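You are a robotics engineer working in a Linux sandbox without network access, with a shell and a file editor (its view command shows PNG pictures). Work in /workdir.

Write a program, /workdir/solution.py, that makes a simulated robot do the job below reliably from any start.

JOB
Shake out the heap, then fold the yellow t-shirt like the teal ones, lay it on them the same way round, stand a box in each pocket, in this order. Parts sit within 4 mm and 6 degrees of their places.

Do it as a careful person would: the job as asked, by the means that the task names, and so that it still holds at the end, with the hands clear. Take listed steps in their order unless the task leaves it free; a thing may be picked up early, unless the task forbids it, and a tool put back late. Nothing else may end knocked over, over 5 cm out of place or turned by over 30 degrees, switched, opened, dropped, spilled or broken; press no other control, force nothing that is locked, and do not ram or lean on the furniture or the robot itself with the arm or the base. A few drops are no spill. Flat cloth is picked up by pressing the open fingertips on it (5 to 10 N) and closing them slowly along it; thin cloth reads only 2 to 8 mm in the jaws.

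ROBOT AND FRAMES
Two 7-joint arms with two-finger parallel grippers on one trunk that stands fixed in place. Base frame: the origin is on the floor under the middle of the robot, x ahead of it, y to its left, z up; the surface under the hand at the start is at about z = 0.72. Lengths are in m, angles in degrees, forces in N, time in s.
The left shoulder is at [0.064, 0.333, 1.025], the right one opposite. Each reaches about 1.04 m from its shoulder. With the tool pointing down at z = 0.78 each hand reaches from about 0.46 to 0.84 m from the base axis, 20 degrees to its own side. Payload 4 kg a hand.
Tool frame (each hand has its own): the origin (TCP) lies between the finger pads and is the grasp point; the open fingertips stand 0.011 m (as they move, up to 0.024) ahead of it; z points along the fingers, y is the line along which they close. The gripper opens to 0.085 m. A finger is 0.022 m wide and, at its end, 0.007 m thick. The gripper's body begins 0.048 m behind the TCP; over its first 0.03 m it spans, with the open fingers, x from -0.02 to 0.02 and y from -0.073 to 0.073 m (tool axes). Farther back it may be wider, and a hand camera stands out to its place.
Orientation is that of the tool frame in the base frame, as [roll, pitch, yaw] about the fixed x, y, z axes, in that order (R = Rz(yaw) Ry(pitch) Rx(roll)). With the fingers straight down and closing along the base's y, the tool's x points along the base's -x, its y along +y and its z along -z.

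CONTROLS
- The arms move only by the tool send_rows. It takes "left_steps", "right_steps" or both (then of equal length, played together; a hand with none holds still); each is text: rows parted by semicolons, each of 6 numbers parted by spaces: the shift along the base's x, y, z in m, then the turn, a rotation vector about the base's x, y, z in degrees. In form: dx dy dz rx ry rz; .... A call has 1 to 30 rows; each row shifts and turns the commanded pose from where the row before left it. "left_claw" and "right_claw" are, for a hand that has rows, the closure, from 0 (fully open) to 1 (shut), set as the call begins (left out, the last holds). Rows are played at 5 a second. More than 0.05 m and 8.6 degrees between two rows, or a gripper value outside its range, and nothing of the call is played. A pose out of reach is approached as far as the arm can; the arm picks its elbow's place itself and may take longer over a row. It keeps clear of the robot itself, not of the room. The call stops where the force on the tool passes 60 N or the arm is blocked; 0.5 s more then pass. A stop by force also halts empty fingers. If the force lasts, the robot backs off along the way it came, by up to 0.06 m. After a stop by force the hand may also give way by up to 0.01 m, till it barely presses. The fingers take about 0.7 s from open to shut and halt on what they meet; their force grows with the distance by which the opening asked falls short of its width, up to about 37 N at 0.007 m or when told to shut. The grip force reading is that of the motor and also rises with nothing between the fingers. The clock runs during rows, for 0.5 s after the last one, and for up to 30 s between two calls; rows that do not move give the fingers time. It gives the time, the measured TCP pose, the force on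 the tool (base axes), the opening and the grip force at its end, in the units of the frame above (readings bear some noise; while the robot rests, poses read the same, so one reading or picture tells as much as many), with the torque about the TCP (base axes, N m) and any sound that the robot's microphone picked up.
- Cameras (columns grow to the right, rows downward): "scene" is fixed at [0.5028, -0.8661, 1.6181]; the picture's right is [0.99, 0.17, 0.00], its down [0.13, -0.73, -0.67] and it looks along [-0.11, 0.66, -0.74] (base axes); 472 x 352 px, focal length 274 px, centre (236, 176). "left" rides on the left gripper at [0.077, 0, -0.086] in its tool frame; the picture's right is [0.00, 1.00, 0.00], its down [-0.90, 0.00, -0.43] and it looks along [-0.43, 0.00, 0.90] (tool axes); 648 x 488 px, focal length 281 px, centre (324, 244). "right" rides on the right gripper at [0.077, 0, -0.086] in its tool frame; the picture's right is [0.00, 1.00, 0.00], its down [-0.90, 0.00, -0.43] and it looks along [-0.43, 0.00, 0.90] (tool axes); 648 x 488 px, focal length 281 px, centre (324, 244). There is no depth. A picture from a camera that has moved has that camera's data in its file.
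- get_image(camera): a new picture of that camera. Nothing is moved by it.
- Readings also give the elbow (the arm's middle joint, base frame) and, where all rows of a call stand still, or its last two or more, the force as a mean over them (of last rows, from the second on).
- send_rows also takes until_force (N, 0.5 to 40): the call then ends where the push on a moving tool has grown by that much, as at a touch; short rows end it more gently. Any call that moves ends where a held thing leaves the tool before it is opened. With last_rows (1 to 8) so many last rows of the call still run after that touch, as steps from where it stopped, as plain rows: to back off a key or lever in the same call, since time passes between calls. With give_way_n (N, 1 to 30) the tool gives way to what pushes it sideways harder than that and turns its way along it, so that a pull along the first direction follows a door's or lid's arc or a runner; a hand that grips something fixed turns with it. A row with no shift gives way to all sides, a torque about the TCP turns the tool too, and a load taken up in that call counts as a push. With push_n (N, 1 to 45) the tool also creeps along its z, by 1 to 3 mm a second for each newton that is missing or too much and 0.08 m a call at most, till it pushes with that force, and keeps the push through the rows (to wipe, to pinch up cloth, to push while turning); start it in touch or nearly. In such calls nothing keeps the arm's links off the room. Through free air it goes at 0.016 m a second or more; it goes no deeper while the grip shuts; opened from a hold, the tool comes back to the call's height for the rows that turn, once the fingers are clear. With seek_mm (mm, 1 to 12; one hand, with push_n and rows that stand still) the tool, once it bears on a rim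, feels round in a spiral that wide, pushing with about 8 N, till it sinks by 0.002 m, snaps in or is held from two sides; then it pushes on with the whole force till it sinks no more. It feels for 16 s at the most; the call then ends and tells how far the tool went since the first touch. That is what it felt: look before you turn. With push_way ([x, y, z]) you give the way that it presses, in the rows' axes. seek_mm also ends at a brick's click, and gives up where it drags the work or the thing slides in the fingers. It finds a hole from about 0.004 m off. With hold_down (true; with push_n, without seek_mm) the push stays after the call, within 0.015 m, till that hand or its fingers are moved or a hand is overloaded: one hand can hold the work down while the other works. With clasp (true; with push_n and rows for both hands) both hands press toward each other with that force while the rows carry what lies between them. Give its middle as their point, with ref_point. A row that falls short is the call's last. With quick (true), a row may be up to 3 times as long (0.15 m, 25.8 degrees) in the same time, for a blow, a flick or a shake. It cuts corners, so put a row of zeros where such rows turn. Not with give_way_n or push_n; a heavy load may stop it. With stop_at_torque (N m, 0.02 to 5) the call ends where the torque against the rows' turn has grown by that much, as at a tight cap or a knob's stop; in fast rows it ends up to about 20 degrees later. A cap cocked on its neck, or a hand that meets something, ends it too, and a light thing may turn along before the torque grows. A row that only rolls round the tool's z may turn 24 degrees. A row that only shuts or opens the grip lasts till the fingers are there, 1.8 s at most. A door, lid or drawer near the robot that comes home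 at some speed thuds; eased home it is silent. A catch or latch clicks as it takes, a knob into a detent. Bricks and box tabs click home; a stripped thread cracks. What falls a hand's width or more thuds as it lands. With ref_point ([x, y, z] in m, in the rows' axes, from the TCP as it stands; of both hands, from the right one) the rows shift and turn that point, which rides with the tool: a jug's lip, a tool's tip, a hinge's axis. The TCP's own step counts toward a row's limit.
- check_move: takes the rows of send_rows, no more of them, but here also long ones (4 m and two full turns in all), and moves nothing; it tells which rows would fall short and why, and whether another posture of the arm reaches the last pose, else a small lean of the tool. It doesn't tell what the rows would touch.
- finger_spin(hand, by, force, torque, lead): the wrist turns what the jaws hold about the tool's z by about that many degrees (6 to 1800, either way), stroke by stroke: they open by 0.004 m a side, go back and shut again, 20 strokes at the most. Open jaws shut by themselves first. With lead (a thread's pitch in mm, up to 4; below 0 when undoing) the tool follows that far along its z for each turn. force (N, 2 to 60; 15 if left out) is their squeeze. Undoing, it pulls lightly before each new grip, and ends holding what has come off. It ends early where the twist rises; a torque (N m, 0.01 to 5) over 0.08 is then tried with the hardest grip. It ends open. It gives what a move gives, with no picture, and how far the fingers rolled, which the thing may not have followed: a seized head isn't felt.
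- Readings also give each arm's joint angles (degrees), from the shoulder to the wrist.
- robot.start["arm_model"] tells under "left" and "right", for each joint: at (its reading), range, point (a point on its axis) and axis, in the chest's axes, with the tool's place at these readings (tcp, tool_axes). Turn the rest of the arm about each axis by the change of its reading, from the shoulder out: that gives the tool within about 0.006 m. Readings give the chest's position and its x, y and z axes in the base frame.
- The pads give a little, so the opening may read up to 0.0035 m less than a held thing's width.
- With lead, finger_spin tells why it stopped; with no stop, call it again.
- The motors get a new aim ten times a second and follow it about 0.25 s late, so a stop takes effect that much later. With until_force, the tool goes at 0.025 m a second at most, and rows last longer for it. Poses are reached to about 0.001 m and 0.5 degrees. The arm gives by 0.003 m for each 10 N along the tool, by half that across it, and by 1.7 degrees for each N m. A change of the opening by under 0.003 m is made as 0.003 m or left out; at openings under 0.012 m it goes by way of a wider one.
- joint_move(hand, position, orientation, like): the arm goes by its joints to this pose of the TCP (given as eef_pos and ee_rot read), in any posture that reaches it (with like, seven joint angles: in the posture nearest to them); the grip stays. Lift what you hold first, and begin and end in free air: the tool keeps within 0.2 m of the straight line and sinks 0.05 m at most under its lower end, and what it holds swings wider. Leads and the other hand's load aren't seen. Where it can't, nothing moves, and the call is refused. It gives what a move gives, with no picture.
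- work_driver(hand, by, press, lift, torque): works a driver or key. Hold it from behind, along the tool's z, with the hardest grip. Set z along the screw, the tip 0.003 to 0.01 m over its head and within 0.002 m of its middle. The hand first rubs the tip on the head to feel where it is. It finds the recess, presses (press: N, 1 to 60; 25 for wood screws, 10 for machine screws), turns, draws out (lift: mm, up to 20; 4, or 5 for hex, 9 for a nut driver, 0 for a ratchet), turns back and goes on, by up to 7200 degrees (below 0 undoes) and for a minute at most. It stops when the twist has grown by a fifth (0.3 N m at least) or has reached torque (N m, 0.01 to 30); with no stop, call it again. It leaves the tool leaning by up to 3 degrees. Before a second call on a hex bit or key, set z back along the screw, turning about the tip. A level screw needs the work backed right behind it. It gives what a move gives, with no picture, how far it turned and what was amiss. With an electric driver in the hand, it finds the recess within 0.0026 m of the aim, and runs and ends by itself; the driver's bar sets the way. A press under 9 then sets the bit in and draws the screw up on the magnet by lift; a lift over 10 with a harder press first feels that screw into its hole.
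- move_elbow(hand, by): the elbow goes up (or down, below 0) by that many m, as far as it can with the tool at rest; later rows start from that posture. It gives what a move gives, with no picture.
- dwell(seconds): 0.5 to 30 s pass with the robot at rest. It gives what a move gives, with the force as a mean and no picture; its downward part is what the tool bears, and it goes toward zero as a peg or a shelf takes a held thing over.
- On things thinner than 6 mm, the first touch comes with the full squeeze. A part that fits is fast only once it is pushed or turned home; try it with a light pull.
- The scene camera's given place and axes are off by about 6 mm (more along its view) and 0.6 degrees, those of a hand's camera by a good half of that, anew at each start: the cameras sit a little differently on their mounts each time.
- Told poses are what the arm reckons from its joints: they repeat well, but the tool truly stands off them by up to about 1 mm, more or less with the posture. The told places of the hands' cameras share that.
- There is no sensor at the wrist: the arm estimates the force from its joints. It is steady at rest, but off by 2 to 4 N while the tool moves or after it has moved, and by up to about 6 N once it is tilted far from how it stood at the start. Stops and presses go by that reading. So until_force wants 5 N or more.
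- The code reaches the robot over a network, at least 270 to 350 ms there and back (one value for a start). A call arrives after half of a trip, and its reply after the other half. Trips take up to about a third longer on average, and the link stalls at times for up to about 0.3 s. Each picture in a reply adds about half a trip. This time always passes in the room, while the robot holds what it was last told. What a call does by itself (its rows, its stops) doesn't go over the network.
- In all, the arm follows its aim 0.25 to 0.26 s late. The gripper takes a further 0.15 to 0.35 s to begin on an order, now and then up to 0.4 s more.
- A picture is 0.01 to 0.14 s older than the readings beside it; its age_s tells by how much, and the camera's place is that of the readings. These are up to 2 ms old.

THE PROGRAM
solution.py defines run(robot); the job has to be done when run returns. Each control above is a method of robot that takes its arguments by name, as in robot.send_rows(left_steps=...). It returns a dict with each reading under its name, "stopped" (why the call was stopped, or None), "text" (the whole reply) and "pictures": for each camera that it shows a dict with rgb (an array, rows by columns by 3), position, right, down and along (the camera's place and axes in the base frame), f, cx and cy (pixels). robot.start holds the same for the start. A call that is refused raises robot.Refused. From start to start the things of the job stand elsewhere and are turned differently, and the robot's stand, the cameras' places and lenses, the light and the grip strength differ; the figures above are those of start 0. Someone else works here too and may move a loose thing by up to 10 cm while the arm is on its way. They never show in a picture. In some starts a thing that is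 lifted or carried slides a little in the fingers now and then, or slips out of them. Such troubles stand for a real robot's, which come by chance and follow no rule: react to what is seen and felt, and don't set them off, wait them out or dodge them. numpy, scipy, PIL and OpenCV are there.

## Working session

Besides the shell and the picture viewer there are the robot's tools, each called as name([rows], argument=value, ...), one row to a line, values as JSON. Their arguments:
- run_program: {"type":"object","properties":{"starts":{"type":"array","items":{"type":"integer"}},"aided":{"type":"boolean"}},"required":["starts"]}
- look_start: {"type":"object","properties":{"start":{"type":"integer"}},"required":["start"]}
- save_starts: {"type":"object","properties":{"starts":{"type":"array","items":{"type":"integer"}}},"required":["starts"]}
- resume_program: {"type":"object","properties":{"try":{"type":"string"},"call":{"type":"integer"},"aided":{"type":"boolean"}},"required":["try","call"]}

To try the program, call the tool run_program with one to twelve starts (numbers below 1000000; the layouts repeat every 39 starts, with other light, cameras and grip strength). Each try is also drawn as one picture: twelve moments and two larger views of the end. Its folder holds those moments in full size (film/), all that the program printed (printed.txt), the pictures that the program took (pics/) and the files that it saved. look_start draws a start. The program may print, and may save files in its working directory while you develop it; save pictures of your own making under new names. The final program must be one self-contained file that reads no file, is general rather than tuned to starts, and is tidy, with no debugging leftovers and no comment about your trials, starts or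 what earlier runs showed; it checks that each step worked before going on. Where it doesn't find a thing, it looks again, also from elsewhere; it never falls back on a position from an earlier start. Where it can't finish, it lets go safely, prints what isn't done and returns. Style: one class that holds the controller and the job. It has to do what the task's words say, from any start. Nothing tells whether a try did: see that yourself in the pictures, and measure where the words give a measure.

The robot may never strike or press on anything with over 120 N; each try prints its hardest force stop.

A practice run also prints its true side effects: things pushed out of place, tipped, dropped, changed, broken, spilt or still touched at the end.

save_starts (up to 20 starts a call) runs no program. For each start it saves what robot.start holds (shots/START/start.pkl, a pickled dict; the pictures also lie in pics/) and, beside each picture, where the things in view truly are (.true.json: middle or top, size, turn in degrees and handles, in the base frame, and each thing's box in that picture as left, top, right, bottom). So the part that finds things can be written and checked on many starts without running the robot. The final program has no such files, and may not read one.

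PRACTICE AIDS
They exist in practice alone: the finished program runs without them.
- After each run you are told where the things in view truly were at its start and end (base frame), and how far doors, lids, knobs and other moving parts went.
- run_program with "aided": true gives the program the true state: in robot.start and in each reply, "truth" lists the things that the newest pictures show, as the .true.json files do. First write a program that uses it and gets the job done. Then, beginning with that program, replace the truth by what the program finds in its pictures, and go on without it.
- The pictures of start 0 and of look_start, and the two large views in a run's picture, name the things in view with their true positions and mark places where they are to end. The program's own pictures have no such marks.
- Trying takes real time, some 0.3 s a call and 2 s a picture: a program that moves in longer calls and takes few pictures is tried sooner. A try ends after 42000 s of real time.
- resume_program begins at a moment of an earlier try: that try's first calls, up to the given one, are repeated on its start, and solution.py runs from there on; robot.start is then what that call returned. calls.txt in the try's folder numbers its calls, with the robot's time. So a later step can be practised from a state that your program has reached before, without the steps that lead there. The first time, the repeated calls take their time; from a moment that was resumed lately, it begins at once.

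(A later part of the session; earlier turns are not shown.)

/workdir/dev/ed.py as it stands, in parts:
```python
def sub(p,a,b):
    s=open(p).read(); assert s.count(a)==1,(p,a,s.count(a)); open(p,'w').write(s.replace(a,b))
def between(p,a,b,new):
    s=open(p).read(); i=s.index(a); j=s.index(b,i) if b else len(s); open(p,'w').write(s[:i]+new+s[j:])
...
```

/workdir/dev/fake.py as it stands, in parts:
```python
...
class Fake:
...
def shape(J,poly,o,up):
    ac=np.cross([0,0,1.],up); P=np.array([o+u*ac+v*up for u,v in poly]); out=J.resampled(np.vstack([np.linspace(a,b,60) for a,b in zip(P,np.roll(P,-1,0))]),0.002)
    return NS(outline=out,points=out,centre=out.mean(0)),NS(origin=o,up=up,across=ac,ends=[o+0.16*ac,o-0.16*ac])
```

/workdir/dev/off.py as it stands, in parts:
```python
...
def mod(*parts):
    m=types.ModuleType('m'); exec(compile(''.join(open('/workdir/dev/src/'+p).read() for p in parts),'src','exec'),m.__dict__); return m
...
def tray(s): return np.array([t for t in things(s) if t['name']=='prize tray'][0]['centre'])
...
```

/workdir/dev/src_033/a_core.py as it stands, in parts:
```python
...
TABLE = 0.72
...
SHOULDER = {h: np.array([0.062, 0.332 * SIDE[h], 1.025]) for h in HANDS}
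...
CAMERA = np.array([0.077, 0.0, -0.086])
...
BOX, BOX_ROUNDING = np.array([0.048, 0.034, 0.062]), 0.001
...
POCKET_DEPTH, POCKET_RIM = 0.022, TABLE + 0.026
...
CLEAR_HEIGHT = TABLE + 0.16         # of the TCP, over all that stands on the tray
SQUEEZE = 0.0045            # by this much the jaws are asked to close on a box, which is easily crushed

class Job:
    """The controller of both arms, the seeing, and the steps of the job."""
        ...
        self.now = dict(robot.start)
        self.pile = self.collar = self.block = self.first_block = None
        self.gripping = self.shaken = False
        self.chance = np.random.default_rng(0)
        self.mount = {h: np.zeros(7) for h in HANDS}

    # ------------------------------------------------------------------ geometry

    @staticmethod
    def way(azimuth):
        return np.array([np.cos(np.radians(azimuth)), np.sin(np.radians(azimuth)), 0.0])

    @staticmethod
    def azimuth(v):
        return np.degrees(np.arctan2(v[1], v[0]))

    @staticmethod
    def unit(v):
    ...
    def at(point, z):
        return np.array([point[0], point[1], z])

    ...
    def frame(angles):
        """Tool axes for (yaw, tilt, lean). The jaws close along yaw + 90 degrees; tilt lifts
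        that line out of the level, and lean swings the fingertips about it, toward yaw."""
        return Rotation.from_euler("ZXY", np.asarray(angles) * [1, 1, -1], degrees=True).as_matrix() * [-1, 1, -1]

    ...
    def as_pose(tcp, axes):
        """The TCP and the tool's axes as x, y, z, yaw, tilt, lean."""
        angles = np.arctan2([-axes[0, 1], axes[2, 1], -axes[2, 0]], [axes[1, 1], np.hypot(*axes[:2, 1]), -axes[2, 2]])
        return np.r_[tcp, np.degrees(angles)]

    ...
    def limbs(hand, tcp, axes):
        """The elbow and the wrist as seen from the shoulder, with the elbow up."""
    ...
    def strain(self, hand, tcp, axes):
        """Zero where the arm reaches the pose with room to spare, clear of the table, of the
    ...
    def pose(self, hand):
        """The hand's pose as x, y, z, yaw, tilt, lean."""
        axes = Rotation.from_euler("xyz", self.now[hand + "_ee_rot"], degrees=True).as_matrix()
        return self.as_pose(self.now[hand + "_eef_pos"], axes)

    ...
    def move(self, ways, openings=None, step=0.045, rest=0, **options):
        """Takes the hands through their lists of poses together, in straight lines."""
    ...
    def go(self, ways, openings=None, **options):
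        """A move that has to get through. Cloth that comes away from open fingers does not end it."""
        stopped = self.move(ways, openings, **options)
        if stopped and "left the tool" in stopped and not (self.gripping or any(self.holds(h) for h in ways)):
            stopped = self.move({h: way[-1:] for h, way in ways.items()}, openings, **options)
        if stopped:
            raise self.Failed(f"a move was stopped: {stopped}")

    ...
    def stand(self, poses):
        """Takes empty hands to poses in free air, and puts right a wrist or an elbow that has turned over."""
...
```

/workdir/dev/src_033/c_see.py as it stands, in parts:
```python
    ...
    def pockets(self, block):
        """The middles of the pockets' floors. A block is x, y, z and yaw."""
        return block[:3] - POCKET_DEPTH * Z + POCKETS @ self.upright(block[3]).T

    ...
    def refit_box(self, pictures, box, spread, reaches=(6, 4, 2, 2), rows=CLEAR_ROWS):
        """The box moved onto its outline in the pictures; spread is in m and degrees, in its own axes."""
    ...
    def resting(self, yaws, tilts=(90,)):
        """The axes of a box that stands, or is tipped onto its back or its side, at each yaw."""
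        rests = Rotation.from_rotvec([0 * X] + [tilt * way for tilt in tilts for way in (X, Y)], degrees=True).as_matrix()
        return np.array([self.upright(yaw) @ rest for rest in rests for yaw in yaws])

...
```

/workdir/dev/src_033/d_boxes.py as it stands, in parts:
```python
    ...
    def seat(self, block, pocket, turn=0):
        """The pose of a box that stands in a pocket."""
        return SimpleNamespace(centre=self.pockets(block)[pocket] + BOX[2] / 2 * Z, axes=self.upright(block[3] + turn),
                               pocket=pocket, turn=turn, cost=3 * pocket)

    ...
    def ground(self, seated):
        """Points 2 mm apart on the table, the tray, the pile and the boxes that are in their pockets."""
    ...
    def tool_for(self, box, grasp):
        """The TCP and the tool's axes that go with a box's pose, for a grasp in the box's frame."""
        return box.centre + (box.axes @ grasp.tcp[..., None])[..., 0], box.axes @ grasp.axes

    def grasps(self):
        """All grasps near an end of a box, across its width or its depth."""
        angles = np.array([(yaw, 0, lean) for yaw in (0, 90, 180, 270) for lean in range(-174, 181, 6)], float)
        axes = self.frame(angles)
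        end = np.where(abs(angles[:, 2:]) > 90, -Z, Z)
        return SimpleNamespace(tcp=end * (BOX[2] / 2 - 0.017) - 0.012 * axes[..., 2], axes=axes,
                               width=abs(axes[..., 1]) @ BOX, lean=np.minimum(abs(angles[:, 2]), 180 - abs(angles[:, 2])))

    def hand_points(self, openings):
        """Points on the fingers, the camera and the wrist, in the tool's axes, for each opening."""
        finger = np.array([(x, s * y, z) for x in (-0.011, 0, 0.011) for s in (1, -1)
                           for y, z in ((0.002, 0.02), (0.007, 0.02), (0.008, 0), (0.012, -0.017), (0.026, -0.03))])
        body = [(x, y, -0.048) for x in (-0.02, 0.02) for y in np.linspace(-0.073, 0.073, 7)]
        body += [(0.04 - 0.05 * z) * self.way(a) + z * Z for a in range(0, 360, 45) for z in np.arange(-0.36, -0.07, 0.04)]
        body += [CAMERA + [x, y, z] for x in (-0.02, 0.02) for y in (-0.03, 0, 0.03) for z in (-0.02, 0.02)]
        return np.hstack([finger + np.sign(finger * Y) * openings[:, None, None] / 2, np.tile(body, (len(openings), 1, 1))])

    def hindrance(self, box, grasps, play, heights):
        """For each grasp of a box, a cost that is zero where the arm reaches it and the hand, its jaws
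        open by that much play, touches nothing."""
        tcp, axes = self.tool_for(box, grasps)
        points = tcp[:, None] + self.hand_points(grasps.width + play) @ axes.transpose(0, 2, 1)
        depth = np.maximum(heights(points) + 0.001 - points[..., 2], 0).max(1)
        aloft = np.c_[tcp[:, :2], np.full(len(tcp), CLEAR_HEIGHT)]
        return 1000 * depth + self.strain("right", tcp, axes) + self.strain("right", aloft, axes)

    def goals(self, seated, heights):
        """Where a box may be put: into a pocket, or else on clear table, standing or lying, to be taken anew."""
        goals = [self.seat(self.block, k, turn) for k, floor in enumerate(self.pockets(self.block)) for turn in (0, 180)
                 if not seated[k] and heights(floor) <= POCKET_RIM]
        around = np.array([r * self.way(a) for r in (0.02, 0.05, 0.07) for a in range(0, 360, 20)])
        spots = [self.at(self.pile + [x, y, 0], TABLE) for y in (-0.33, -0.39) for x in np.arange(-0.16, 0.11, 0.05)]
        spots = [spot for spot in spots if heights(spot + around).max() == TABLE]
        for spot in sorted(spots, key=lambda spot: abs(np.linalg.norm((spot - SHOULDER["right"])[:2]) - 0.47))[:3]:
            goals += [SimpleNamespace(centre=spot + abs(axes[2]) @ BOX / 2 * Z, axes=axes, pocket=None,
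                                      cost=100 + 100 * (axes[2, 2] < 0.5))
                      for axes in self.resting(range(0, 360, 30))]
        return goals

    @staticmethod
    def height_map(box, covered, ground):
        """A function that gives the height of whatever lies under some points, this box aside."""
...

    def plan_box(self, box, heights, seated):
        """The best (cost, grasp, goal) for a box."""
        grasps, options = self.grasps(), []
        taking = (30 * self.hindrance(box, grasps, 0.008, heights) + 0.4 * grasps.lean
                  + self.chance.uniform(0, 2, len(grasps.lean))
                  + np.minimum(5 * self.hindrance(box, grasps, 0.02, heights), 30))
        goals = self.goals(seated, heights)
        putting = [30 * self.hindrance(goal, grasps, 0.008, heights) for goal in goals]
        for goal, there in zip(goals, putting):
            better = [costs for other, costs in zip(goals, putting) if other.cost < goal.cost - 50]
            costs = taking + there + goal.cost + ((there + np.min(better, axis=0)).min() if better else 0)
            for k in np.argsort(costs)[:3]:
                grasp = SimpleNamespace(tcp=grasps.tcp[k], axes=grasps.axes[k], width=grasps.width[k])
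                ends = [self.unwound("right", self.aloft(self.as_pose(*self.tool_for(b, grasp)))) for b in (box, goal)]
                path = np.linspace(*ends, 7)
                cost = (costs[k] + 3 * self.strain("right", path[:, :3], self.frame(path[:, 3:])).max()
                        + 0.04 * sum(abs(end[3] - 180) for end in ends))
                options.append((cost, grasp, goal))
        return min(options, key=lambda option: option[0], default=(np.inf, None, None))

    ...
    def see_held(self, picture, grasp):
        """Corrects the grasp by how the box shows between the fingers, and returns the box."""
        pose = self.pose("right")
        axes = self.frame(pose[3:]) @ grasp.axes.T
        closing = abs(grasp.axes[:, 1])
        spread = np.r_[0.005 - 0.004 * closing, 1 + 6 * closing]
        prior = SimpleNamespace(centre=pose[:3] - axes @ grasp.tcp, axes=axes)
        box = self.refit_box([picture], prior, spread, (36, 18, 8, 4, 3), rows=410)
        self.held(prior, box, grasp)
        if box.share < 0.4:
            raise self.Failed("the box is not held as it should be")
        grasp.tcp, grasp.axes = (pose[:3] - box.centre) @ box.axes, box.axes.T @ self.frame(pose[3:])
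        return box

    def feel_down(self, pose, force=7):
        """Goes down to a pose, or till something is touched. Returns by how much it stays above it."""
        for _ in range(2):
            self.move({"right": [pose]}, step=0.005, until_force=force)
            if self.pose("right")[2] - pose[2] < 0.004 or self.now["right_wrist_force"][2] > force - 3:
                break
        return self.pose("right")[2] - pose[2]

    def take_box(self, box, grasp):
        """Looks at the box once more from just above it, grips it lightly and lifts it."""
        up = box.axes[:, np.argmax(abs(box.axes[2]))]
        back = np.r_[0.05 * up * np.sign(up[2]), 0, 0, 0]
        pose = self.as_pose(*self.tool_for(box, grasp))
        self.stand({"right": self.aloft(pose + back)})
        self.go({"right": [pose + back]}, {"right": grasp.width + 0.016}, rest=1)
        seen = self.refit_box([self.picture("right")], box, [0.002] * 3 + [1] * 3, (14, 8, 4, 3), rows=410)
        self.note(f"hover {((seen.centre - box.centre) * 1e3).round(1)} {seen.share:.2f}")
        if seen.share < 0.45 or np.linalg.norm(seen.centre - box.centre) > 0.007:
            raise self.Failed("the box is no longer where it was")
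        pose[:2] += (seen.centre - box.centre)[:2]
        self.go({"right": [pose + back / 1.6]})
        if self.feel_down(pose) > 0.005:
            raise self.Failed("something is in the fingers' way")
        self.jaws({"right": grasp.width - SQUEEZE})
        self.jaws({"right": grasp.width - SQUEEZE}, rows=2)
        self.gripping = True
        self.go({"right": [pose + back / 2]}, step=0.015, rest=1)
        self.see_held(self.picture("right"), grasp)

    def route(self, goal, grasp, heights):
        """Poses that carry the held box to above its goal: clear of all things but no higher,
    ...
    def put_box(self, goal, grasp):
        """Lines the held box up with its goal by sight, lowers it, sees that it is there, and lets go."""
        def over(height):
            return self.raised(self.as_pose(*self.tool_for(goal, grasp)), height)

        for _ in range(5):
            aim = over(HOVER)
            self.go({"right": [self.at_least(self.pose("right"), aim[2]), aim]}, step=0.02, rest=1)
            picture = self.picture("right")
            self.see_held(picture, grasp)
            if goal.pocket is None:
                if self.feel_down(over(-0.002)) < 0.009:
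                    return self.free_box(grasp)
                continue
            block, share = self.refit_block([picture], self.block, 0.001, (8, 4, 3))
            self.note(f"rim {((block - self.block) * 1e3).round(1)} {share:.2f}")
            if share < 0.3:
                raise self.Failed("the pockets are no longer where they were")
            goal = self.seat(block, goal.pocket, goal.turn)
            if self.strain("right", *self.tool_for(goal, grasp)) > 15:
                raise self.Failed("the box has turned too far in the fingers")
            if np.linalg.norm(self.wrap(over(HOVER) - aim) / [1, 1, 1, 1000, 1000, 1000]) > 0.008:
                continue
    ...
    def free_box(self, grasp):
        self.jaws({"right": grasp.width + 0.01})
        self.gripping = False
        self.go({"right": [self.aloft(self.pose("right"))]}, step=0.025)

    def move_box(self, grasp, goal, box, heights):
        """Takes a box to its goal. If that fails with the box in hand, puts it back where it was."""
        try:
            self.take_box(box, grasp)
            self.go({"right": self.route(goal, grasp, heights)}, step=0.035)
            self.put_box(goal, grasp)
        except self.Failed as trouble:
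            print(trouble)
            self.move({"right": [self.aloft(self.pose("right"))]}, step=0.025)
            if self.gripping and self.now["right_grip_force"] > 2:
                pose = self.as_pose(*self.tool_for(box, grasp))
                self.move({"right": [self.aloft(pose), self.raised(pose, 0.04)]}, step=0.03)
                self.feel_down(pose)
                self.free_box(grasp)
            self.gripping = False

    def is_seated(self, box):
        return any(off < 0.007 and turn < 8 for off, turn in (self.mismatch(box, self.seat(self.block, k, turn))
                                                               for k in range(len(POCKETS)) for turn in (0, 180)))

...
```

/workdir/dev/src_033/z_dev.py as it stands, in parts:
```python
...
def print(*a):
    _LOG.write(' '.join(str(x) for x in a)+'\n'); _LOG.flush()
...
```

```bash
cd /workdir/dev; cp -r src src_033 2>/dev/null; cat > e1.py <<'E'
from ed import *
between(D,"    def grasps(self):","    @staticmethod\n    def height_map",'''    def grasps(self):
        """All grasps near an end of a box, across its width or its depth, and those across its height."""
        angles = np.array([(yaw, tilt, lean) for yaw in (0, 90, 180, 270)
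                           for tilt, lean in [*product([0], range(-174, 181, 6)), (90, 0), (-90, 0)]], float)
        axes = self.frame(angles)
        end = np.where(abs(angles[:, 2:]) > 90, -Z, Z) * (angles[:, 1:2] == 0)
        return SimpleNamespace(tcp=end * (BOX[2] / 2 - 0.017) - 0.012 * axes[..., 2], axes=axes,
                               width=abs(axes[..., 1]) @ BOX, lean=np.degrees(np.arccos(abs(axes[:, 2, 2]))))

    def hand_points(self, openings):
        """Points on the fingers, the camera and the wrist, in the tool's axes, for each opening."""
        finger = np.array([(x, s * y, z) for x in (-0.011, 0, 0.011) for s in (1, -1)
                           for y, z in ((0.002, 0.02), (0.007, 0.02), (0.008, 0), (0.012, -0.017), (0.026, -0.03))])
        body = [(x, y, -0.048) for x in (-0.02, 0.02) for y in np.linspace(-0.073, 0.073, 7)]
        body += [(0.04 - 0.05 * z) * self.way(a) + z * Z for a in range(0, 360, 45) for z in np.arange(-0.36, -0.07, 0.04)]
        body += [CAMERA + [x, y, z] for x in (-0.02, 0.02) for y in np.linspace(-0.05, 0.05, 5) for z in (-0.02, 0.02)]
        return np.hstack([finger + np.sign(finger * Y) * openings[:, None, None] / 2, np.tile(body, (len(openings), 1, 1))])

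    def sagging(self, tcp, axes):
        """Zero unless the tool lies so flat, or points so far outward, that the right elbow is apt to sink."""
        elbow, wrist = self.limbs("right", tcp, axes)
        inward = np.cross(np.cross(Z, wrist), wrist - elbow)
        flexed = (inward * axes[..., 2]).sum(-1) / np.linalg.norm(inward, axis=-1)
        return 100 * (np.maximum(0.12 - flexed, 0) + np.maximum(axes[..., 2, 2] + 0.46, 0))

    def hindrance(self, box, grasps, play, heights):
        """For each grasp of a box, a cost that is zero where the arm reaches it and the hand, its jaws
        open by that much play, touches nothing."""
        tcp, axes = self.tool_for(box, grasps)
        points = tcp[:, None] + self.hand_points(grasps.width + play) @ axes.transpose(0, 2, 1)
        depth = np.maximum(heights(points) + 0.001 - points[..., 2], 0).max(1)
        aloft = np.c_[tcp[:, :2], np.full(len(tcp), CLEAR_HEIGHT)]
        return 1000 * depth + self.strain("right", tcp, axes) + self.strain("right", aloft, axes) + self.sagging(tcp, axes)

    def resting_places(self, heights):
        """Where a box may stand or lie on clear table, on either side of the tray, to be taken anew."""
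        around = np.array([r * self.way(a) for r in (0.02, 0.05, 0.07) for a in range(0, 360, 20)])
        goals = []
        for ys, count, cost in (((-0.33, -0.39), 3, 100), ((0.24,), 2, 130)):
            spots = [self.at(self.pile + [x, y, 0], TABLE) for y in ys for x in np.arange(-0.16, 0.11, 0.05)]
            spots = [spot for spot in spots if heights(spot + around).max() == TABLE]
            for spot in sorted(spots, key=lambda spot: abs(np.linalg.norm((spot - SHOULDER["right"])[:2]) - 0.42))[:count]:
                goals += [SimpleNamespace(centre=spot + abs(axes[2]) @ BOX / 2 * Z, axes=axes, pocket=None,
                                          cost=cost + 100 * (axes[2, 2] < 0.5))
                          for axes in self.resting(range(0, 360, 30))]
        return goals

''')
between(D,"    @staticmethod\n    def height_map","    def plan_box",'''    def height_map(self, box, covered, ground):
        """A function that gives the height of whatever lies under some points, this box aside."""
        own = (abs((ground + 0.02 * Z - box.centre) @ box.axes) < BOX / 2 + 0.006).all(-1)
        others = ndimage.binary_opening(covered & ~own, iterations=3)
        tops = ndimage.maximum_filter(ground[..., 2] + 0.072 * others, 3)
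        tops[ground[..., 0] > self.pile[0] + CRATE_AHEAD] = CRATE_TOP

        def heights(points):
            cells = np.clip(np.round((points - ground[0, 0])[..., :2] / 0.002).astype(int), 0, np.array(tops.shape) - 1)
            return tops[cells[..., 0], cells[..., 1]]

        return heights

''')
sub(D,'''        goals = self.goals(seated, heights)
''','''        goals = [self.seat(self.block, k, turn) for k, floor in enumerate(self.pockets(self.block)) for turn in (0, 180)
                 if not seated[k] and heights(floor) <= POCKET_RIM] + self.resting_places(heights)
''')
sub(D,'''        spread = np.r_[0.005 - 0.004 * closing, 1 + 6 * closing]
        prior = SimpleNamespace(centre=pose[:3] - axes @ grasp.tcp, axes=axes)
        box = self.refit_box([picture], prior, spread, (36, 18, 8, 4, 3), rows=410)
''','''        prior = SimpleNamespace(centre=pose[:3] - axes @ grasp.tcp, axes=axes)
        firm = self.refit_box([picture], prior, np.r_[[0.001] * 3, 1 + closing], (12, 6, 4, 3), rows=410)
        slipped = self.refit_box([picture], prior, np.r_[0.005 - 0.004 * closing, 1 + 6 * closing], (36, 18, 8, 4, 3), rows=410)
        box = slipped if slipped.share > firm.share + 0.15 else firm
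''')
sub(D,'''        self.stand({"right": self.aloft(pose + back)})
''','''        self.stand({"right": self.aloft(np.r_[min(pose[0], self.pile[0] + 0.03), pose[1:]])})
        self.go({"right": [self.aloft(pose + back)]}, step=0.025)
''')
sub(D,'''        self.go({"right": [pose + back]}, {"right": grasp.width + 0.016}, rest=1)
''','''        self.go({"right": [pose + back]}, {"right": grasp.width + 0.016}, step=0.015, rest=1)
''')
between(D,"    def move_box","    def is_seated",'''    def move_box(self, grasp, goal, box, heights):
        """Takes a box to its goal. If that fails with the box in hand, sets it down on the table."""
        try:
            self.take_box(box, grasp)
            self.go({"right": self.route(goal, grasp, heights)}, step=0.035)
            self.put_box(goal, grasp)
        except self.Failed as trouble:
            print(trouble)
            self.move({"right": [self.aloft(self.pose("right"))]}, step=0.025)
            if self.gripping and self.now["right_grip_force"] > 2:
                held = SimpleNamespace(**{name: np.array([value]) for name, value in vars(grasp).items()})
                goal = min(self.resting_places(heights), key=lambda g: g.cost + 30 * self.hindrance(g, held, 0.008, heights)[0])
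                self.move({"right": self.route(goal, grasp, heights)}, step=0.025)
                self.feel_down(self.as_pose(*self.tool_for(goal, grasp)))
                self.free_box(grasp)
            self.gripping = False

''')
sub(D,'''            if goal.pocket is None:
                if self.feel_down(over(-0.002)) < 0.009:
                    return self.free_box(grasp)
                continue
''','''            if goal.pocket is None:
                if self.feel_down(over(-0.002)) > 0.009:
                    break
                return self.free_box(grasp)
''')
sub(A,'''SQUEEZE = 0.0045 ''','''CRATE_AHEAD, CRATE_TOP = 0.19, TABLE + 0.28    # from the pile's middle to the crate and the carton behind the tray
SQUEEZE = 0.0045 ''')
E
python3 e1.py; cat > t11.py <<'E'
from fake import *
import json,time
m=mod('a_core.py','b_cloth.py','c_see.py','d_boxes.py')
X,Y,Z=np.eye(3); rng=np.random.default_rng(int(sys.argv[1]))
for it in range(int(sys.argv[2])):
    s=int(rng.choice([31,7,2,11,21,13,24,32,0,5]))
    r=Fake(s); J=m.Job(r); r.J=J; t=tray(s); J.note=lambda *a:0
    J.collar=X; J.pile=np.array([t[0]+.057,t[1],m.PILE_TOP]); J.block=J.first_block=np.r_[J.pile[0]-.22,J.pile[1],m.POCKET_RIM,-90]
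    seated=np.array([1,1,1,1,0],bool); ground=J.ground(seated); kind=rng.choice([0,1,1,2]); yaw=rng.uniform(0,360)
    axes=J.resting([yaw])[kind]; ext=abs(axes)@m.BOX/2
    c=np.array([t[0]+rng.uniform(-.2,.2),min(t[1]+rng.uniform(-.36,-.12),t[1]-.126-ext[1]),.722+ext[2]])
    box=NS(centre=c,axes=axes); out=f'{s} kind {kind} {((c-t)*100).round()[:2]} yaw {yaw:.0f}:'
    for n in range(4):
        h=J.height_map(box,np.zeros(ground.shape[:2],bool),ground); t0=time.time()
        cost,grasp,goal=J.plan_box(box,h,seated)
        P=[np.round(J.as_pose(*J.tool_for(b,grasp))*[1e3,1e3,1e3,1,1,1]).astype(int).tolist() for b in (box,goal)]
        out+=f' | {cost:.0f} w{grasp.width*1e3:.0f} {P[0][3:]}>{((goal.centre-t)*100).round()[:2]}{P[1][3:]}'
        if goal.pocket is not None or cost>600: break
        box=NS(centre=goal.centre,axes=goal.axes)
    print(out,'t%.1f'%(time.time()-t0),'' if goal.pocket is not None and cost<600 else 'XXXX')
E
python3 t11.py 0 20 > o1.txt & python3 t11.py 1 20 > o2.txt; wait; cat o1.txt o2.txt
```

```text
0 kind 1 [-18. -36.] yaw 97: | 121 w48 [7, 0, -60]>[-10. -33.][180, 0, 30] | 16 w48 [180, 0, 6]>[-16.  -8.][-180, 0, 6] t0.5 
7 kind 2 [  4. -18.] yaw 329: | 130 w34 [149, 0, 30]>[ -5. -33.][60, 0, -60] | 14 w48 [150, 0, 0]>[-16.  -8.][-180, 0, 0] t0.6 
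24 kind 1 [ 13. -36.] yaw 337: | 2381 w48 [-113, 0, 30]>[-10. -33.][-150, 0, 30] t0.6 XXXX
11 kind 2 [  9. -32.] yaw 12: | 227 w34 [-168, 0, -30]>[-10. -33.][-150, 0, -30] | 40 w34 [30, 0, -48]>[-16.  -8.][90, 0, 42] t0.5 
31 kind 2 [ -8. -26.] yaw 195: | 235 w34 [-165, 0, 18]>[-10. -33.][60, 0, 18] | 58 w34 [60, 0, -42]>[-16.  -8.][90, 0, 48] t0.5 
21 kind 0 [  7. -20.] yaw 45: | 16 w48 [135, 0, 0]>[-16.  -8.][180, 0, 0] t0.6 
2 kind 1 [ 20. -17.] yaw 138: | 240 w48 [48, 0, 18]>[ -0. -33.][60, 0, 18] | 118 w48 [60, 0, -60]>[ -0. -39.][180, 0, 30] | 13 w48 [180, 0, 0]>[-16.  -8.][-180, 0, 0] t0.6 
11 kind 1 [  8. -27.] yaw 234: | 230 w48 [144, 0, -24]>[-10. -33.][-150, 0, -24] | 134 w48 [30, 0, 30]>[ -5. -33.][90, 0, -60] | 16 w48 [90, 0, 0]>[-16.  -8.][180, 0, 0] t0.6 
0 kind 0 [  1. -29.] yaw 260: | 17 w48 [170, 0, 6]>[-16.  -8.][-180, 0, 6] t0.6 
21 kind 1 [ 17. -27.] yaw 320: | 5086 w48 [50, 0, 0]>[-10. -33.][-150, 0, 0] t0.5 XXXX
24 kind 1 [  4. -28.] yaw 116: | 225 w48 [-154, 0, -48]>[-10. -33.][30, 0, -48] | 135 w48 [30, 0, 30]>[-10. -33.][60, 0, -60] | 15 w48 [-120, 0, 0]>[-16.  -8.][-180, 0, 0] t0.5 
32 kind 1 [-11. -21.] yaw 320: | 234 w48 [50, 0, -24]>[-10. -33.][-150, 0, -24] | 122 w48 [30, 0, -54]>[-10. -33.][180, 0, 36] | 13 w48 [180, 0, 0]>[-16.  -8.][-180, 0, 0] t0.6 
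31 kind 0 [ 11. -30.] yaw 300: | 19 w48 [-150, 0, 12]>[-16.  -8.][-180, 0, 12] t0.6 
32 kind 2 [ -7. -32.] yaw 21: | 43 w34 [21, 0, -42]>[-16.  -8.][90, 0, 48] t0.6 
0 kind 1 [-11. -35.] yaw 287: | 230 w48 [17, 0, -48]>[ -5. -33.][30, 0, -48] | 135 w48 [30, 0, 30]>[ -5. -33.][60, 0, -60] | 18 w48 [-120, 0, 6]>[-16.  -8.][-180, 0, 6] t0.6 
13 kind 1 [-16. -22.] yaw 71: | 128 w48 [161, 0, 36]>[ -5. -33.][60, 0, -54] | 18 w48 [-120, 0, 6]>[-16.  -8.][-180, 0, 6] t0.6 
0 kind 1 [-12. -16.] yaw 242: | 240 w62 [-118, 0, 0]>[-10. -33.][150, 0, 0] | 124 w48 [60, 0, -42]>[-10. -33.][180, 0, 48] | 16 w48 [180, 0, 6]>[-16.  -8.][-180, 0, 6] t0.6 
31 kind 1 [  5. -17.] yaw 38: | 130 w48 [128, 0, 36]>[ -5. -33.][60, 0, -54] | 20 w48 [-120, 0, 12]>[-16.  -8.][-180, 0, 12] t0.6 
21 kind 1 [ -0. -26.] yaw 344: | 231 w48 [-106, 0, 24]>[ -5. -33.][-150, 0, 24] | 135 w48 [30, 0, 30]>[-10. -33.][60, 0, -60] | 15 w48 [-120, 0, 0]>[-16.  -8.][-180, 0, 0] t0.7 
5 kind 1 [ 18. -25.] yaw 358: | 1172 w62 [-2, 0, 0]>[-10. -33.][180, 0, 0] t0.6 XXXX
21 kind 1 [-14. -16.] yaw 342: | 123 w48 [-108, 0, -42]>[-10. -33.][-150, 0, 48] | 14 w48 [-150, 0, 0]>[-16.  -8.][-180, 0, 0] t0.5 
2 kind 1 [ 13. -26.] yaw 152: | 230 w48 [-118, 0, 24]>[ -0. -39.][180, 0, 24] | 128 w48 [180, 0, 30]>[  5. -33.][90, 0, -60] | 16 w48 [90, 0, 0]>[-16.  -8.][180, 0, 0] t0.6 
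24 kind 1 [ 10. -23.] yaw 10: | 227 w48 [100, 0, -36]>[-10. -33.][-150, 0, -36] | 123 w48 [30, 0, -54]>[-10. -33.][-150, 0, 36] | 14 w48 [-150, 0, 0]>[-16.  -8.][-180, 0, 0] t0.5 
0 kind 1 [ -8. -25.] yaw 284: | 230 w48 [14, 0, -48]>[ -5. -33.][30, 0, -48] | 135 w48 [30, 0, 30]>[ -5. -33.][60, 0, -60] | 18 w48 [-120, 0, 6]>[-16.  -8.][-180, 0, 6] t0.6 
5 kind 0 [-12. -30.] yaw 145: | 16 w48 [-125, 0, 0]>[-16.  -8.][180, 0, 0] t0.5 
31 kind 2 [ -1. -16.] yaw 101: | 234 w34 [-79, 0, -18]>[ -5. -33.][180, 0, -18] | 128 w34 [180, 0, 36]>[ -5. -33.][60, 0, -54] | 19 w48 [150, 0, 12]>[-16.  -8.][-180, 0, 12] t0.5 
32 kind 2 [  2. -29.] yaw 261: | 228 w34 [-99, 0, 36]>[ -5. -33.][-150, 0, 36] | 136 w34 [30, 0, 30]>[-10. -33.][60, 0, -60] | 14 w48 [150, 0, 0]>[-16.  -8.][-180, 0, 0] t0.5 
32 kind 0 [  1. -33.] yaw 349: | 16 w48 [-101, 0, 0]>[-16.  -8.][-180, 0, 0] t0.6 
21 kind 1 [  5. -15.] yaw 280: | 240 w62 [-80, 0, 0]>[ -5. -33.][180, 0, 0] | 133 w48 [-90, 0, 30]>[-10. -33.][60, 0, -60] | 15 w48 [-120, 0, 0]>[-16.  -8.][-180, 0, 0] t0.6 
21 kind 0 [ -2. -35.] yaw 190: | 18 w48 [100, 0, -6]>[-16.  -8.][-180, 0, -6] t0.6 
21 kind 1 [  4. -30.] yaw 307: | 559 w48 [-143, 0, -6]>[ -0. -33.][180, 0, -6] | 137 w48 [0, 0, 30]>[-10. -33.][60, 0, -60] | 15 w48 [-120, 0, 0]>[-16.  -8.][-180, 0, 0] t0.6 
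11 kind 2 [  0. -18.] yaw 183: | 231 w34 [-177, 0, -18]>[-10. -33.][-150, 0, -18] | 120 w34 [30, 0, 36]>[-16.  -8.][-90, 0, -54] t0.6 
31 kind 0 [  7. -17.] yaw 295: | 19 w48 [-155, 0, 12]>[-16.  -8.][-180, 0, 12] t0.6 
0 kind 0 [-12. -34.] yaw 289: | 17 w48 [-161, 0, 6]>[-16.  -8.][-180, 0, 6] t0.6 
2 kind 2 [ 15. -25.] yaw 310: | 233 w34 [130, 0, -18]>[  5. -33.][-150, 0, -18] | 130 w34 [-150, 0, 30]>[  5. -33.][90, 0, -60] | 13 w48 [180, 0, 0]>[-16.  -8.][-180, 0, 0] t0.6 
24 kind 1 [  6. -19.] yaw 3: | 133 w48 [93, 0, 30]>[-10. -33.][60, 0, -60] | 16 w48 [-120, 0, 0]>[-16.  -8.][-180, 0, 0] t0.6 
21 kind 2 [-11. -21.] yaw 101: | 233 w34 [101, 0, -18]>[ -0. -33.][180, 0, -18] | 135 w34 [0, 0, 36]>[-10. -33.][60, 0, -54] | 14 w48 [150, 0, 0]>[-16.  -8.][-180, 0, 0] t0.6 
0 kind 2 [-14. -24.] yaw 347: | 128 w34 [167, 0, 36]>[ -5. -33.][60, 0, -54] | 17 w48 [150, 0, 6]>[-16.  -8.][-180, 0, 6] t0.6 
11 kind 2 [  4. -35.] yaw 152: | 230 w34 [152, 0, -24]>[-10. -33.][-150, 0, -24] | 120 w34 [30, 0, 36]>[-16.  -8.][-90, 0, -54] t0.6 
21 kind 1 [ 13. -16.] yaw 331: | 235 w48 [-119, 0, -12]>[ -0. -33.][180, 0, -12] | 137 w48 [0, 0, 30]>[-10. -33.][60, 0, -60] | 15 w48 [-120, 0, 0]>[-16.  -8.][-180, 0, 0] t0.6 
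```

```bash
cd /workdir/dev; ls; wc -l src/*.py; cat mk.sh; cat ed.py
```

```text
a.png
a1.png
a2.png
b.png
b_cloth_020.py
b_cloth_022.py
b_cloth_024.py
carve.py
cl.py
e1.py
e10.py
e11.py
e12.py
e2.py
e3.py
e4.py
e5.py
e6.py
e7.py
e8.py
e9.py
ed.py
en.py
fake.py
fv.py
h1.py
h2.py
h3.py
hv.py
lib.py
m_left_0.png
m_left_12.png
m_left_24.png
m_left_36.png
m_right_0.png
m_right_12.png
m_right_24.png
m_right_36.png
m_scene_0.png
m_scene_12.png
m_scene_24.png
m_scene_36.png
mk.sh
mont.py
n1.py
n2.py
n3.py
n4.py
o1.txt
o2.txt
occ.npy
off.py
ortho.py
p1.py
p10.py
p11.py
p12.py
p1b.py
p2.py
p3.py
p4.py
p5.py
p6.py
p7.py
p8.py
p9.py
pk.py
q1.py
q2.py
q3.py
q4.py
q5.py
q6.py
q7.py
q8.py
r1.py
rel.py
seq.py
sh025.pkl
sheet.py
shirts.pkl
sl.py
src
src_010
src_015
src_018
src_019
src_025
src_026
src_027
src_030
src_031
src_032
src_033
st.py
sv.py
t1.py
t10.py
t11.py
t2.py
t5.py
t6.py
t7.py
t8.py
t9.pkl
t9.py
tops.pkl
tops.py
u.py
v.py
w.py
  515 src/a_core.py
  474 src/b_cloth.py
  163 src/c_see.py
  379 src/d_boxes.py
   12 src/x1.py
    5 src/x2.py
    5 src/x3.py
    4 src/x4.py
    7 src/x5.py
   35 src/x6.py
   10 src/x7.py
   13 src/x8.py
   38 src/z_dev.py
 1660 total
#!/bin/bash
cd /workdir/dev/src; cat "$@" > /workdir/solution.py; python3 -m py_compile /workdir/solution.py
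def sub(p,a,b):
    s=open(p).read(); assert s.count(a)==1,(p,a,s.count(a)); open(p,'w').write(s.replace(a,b))
def between(p,a,b,new):
    s=open(p).read(); i=s.index(a); j=s.index(b,i) if b else len(s); open(p,'w').write(s[:i]+new+s[j:])
A,B,C,D,ZD=('/workdir/dev/src/'+n for n in ('a_core.py','b_cloth.py','c_see.py','d_boxes.py','z_dev.py'))
```

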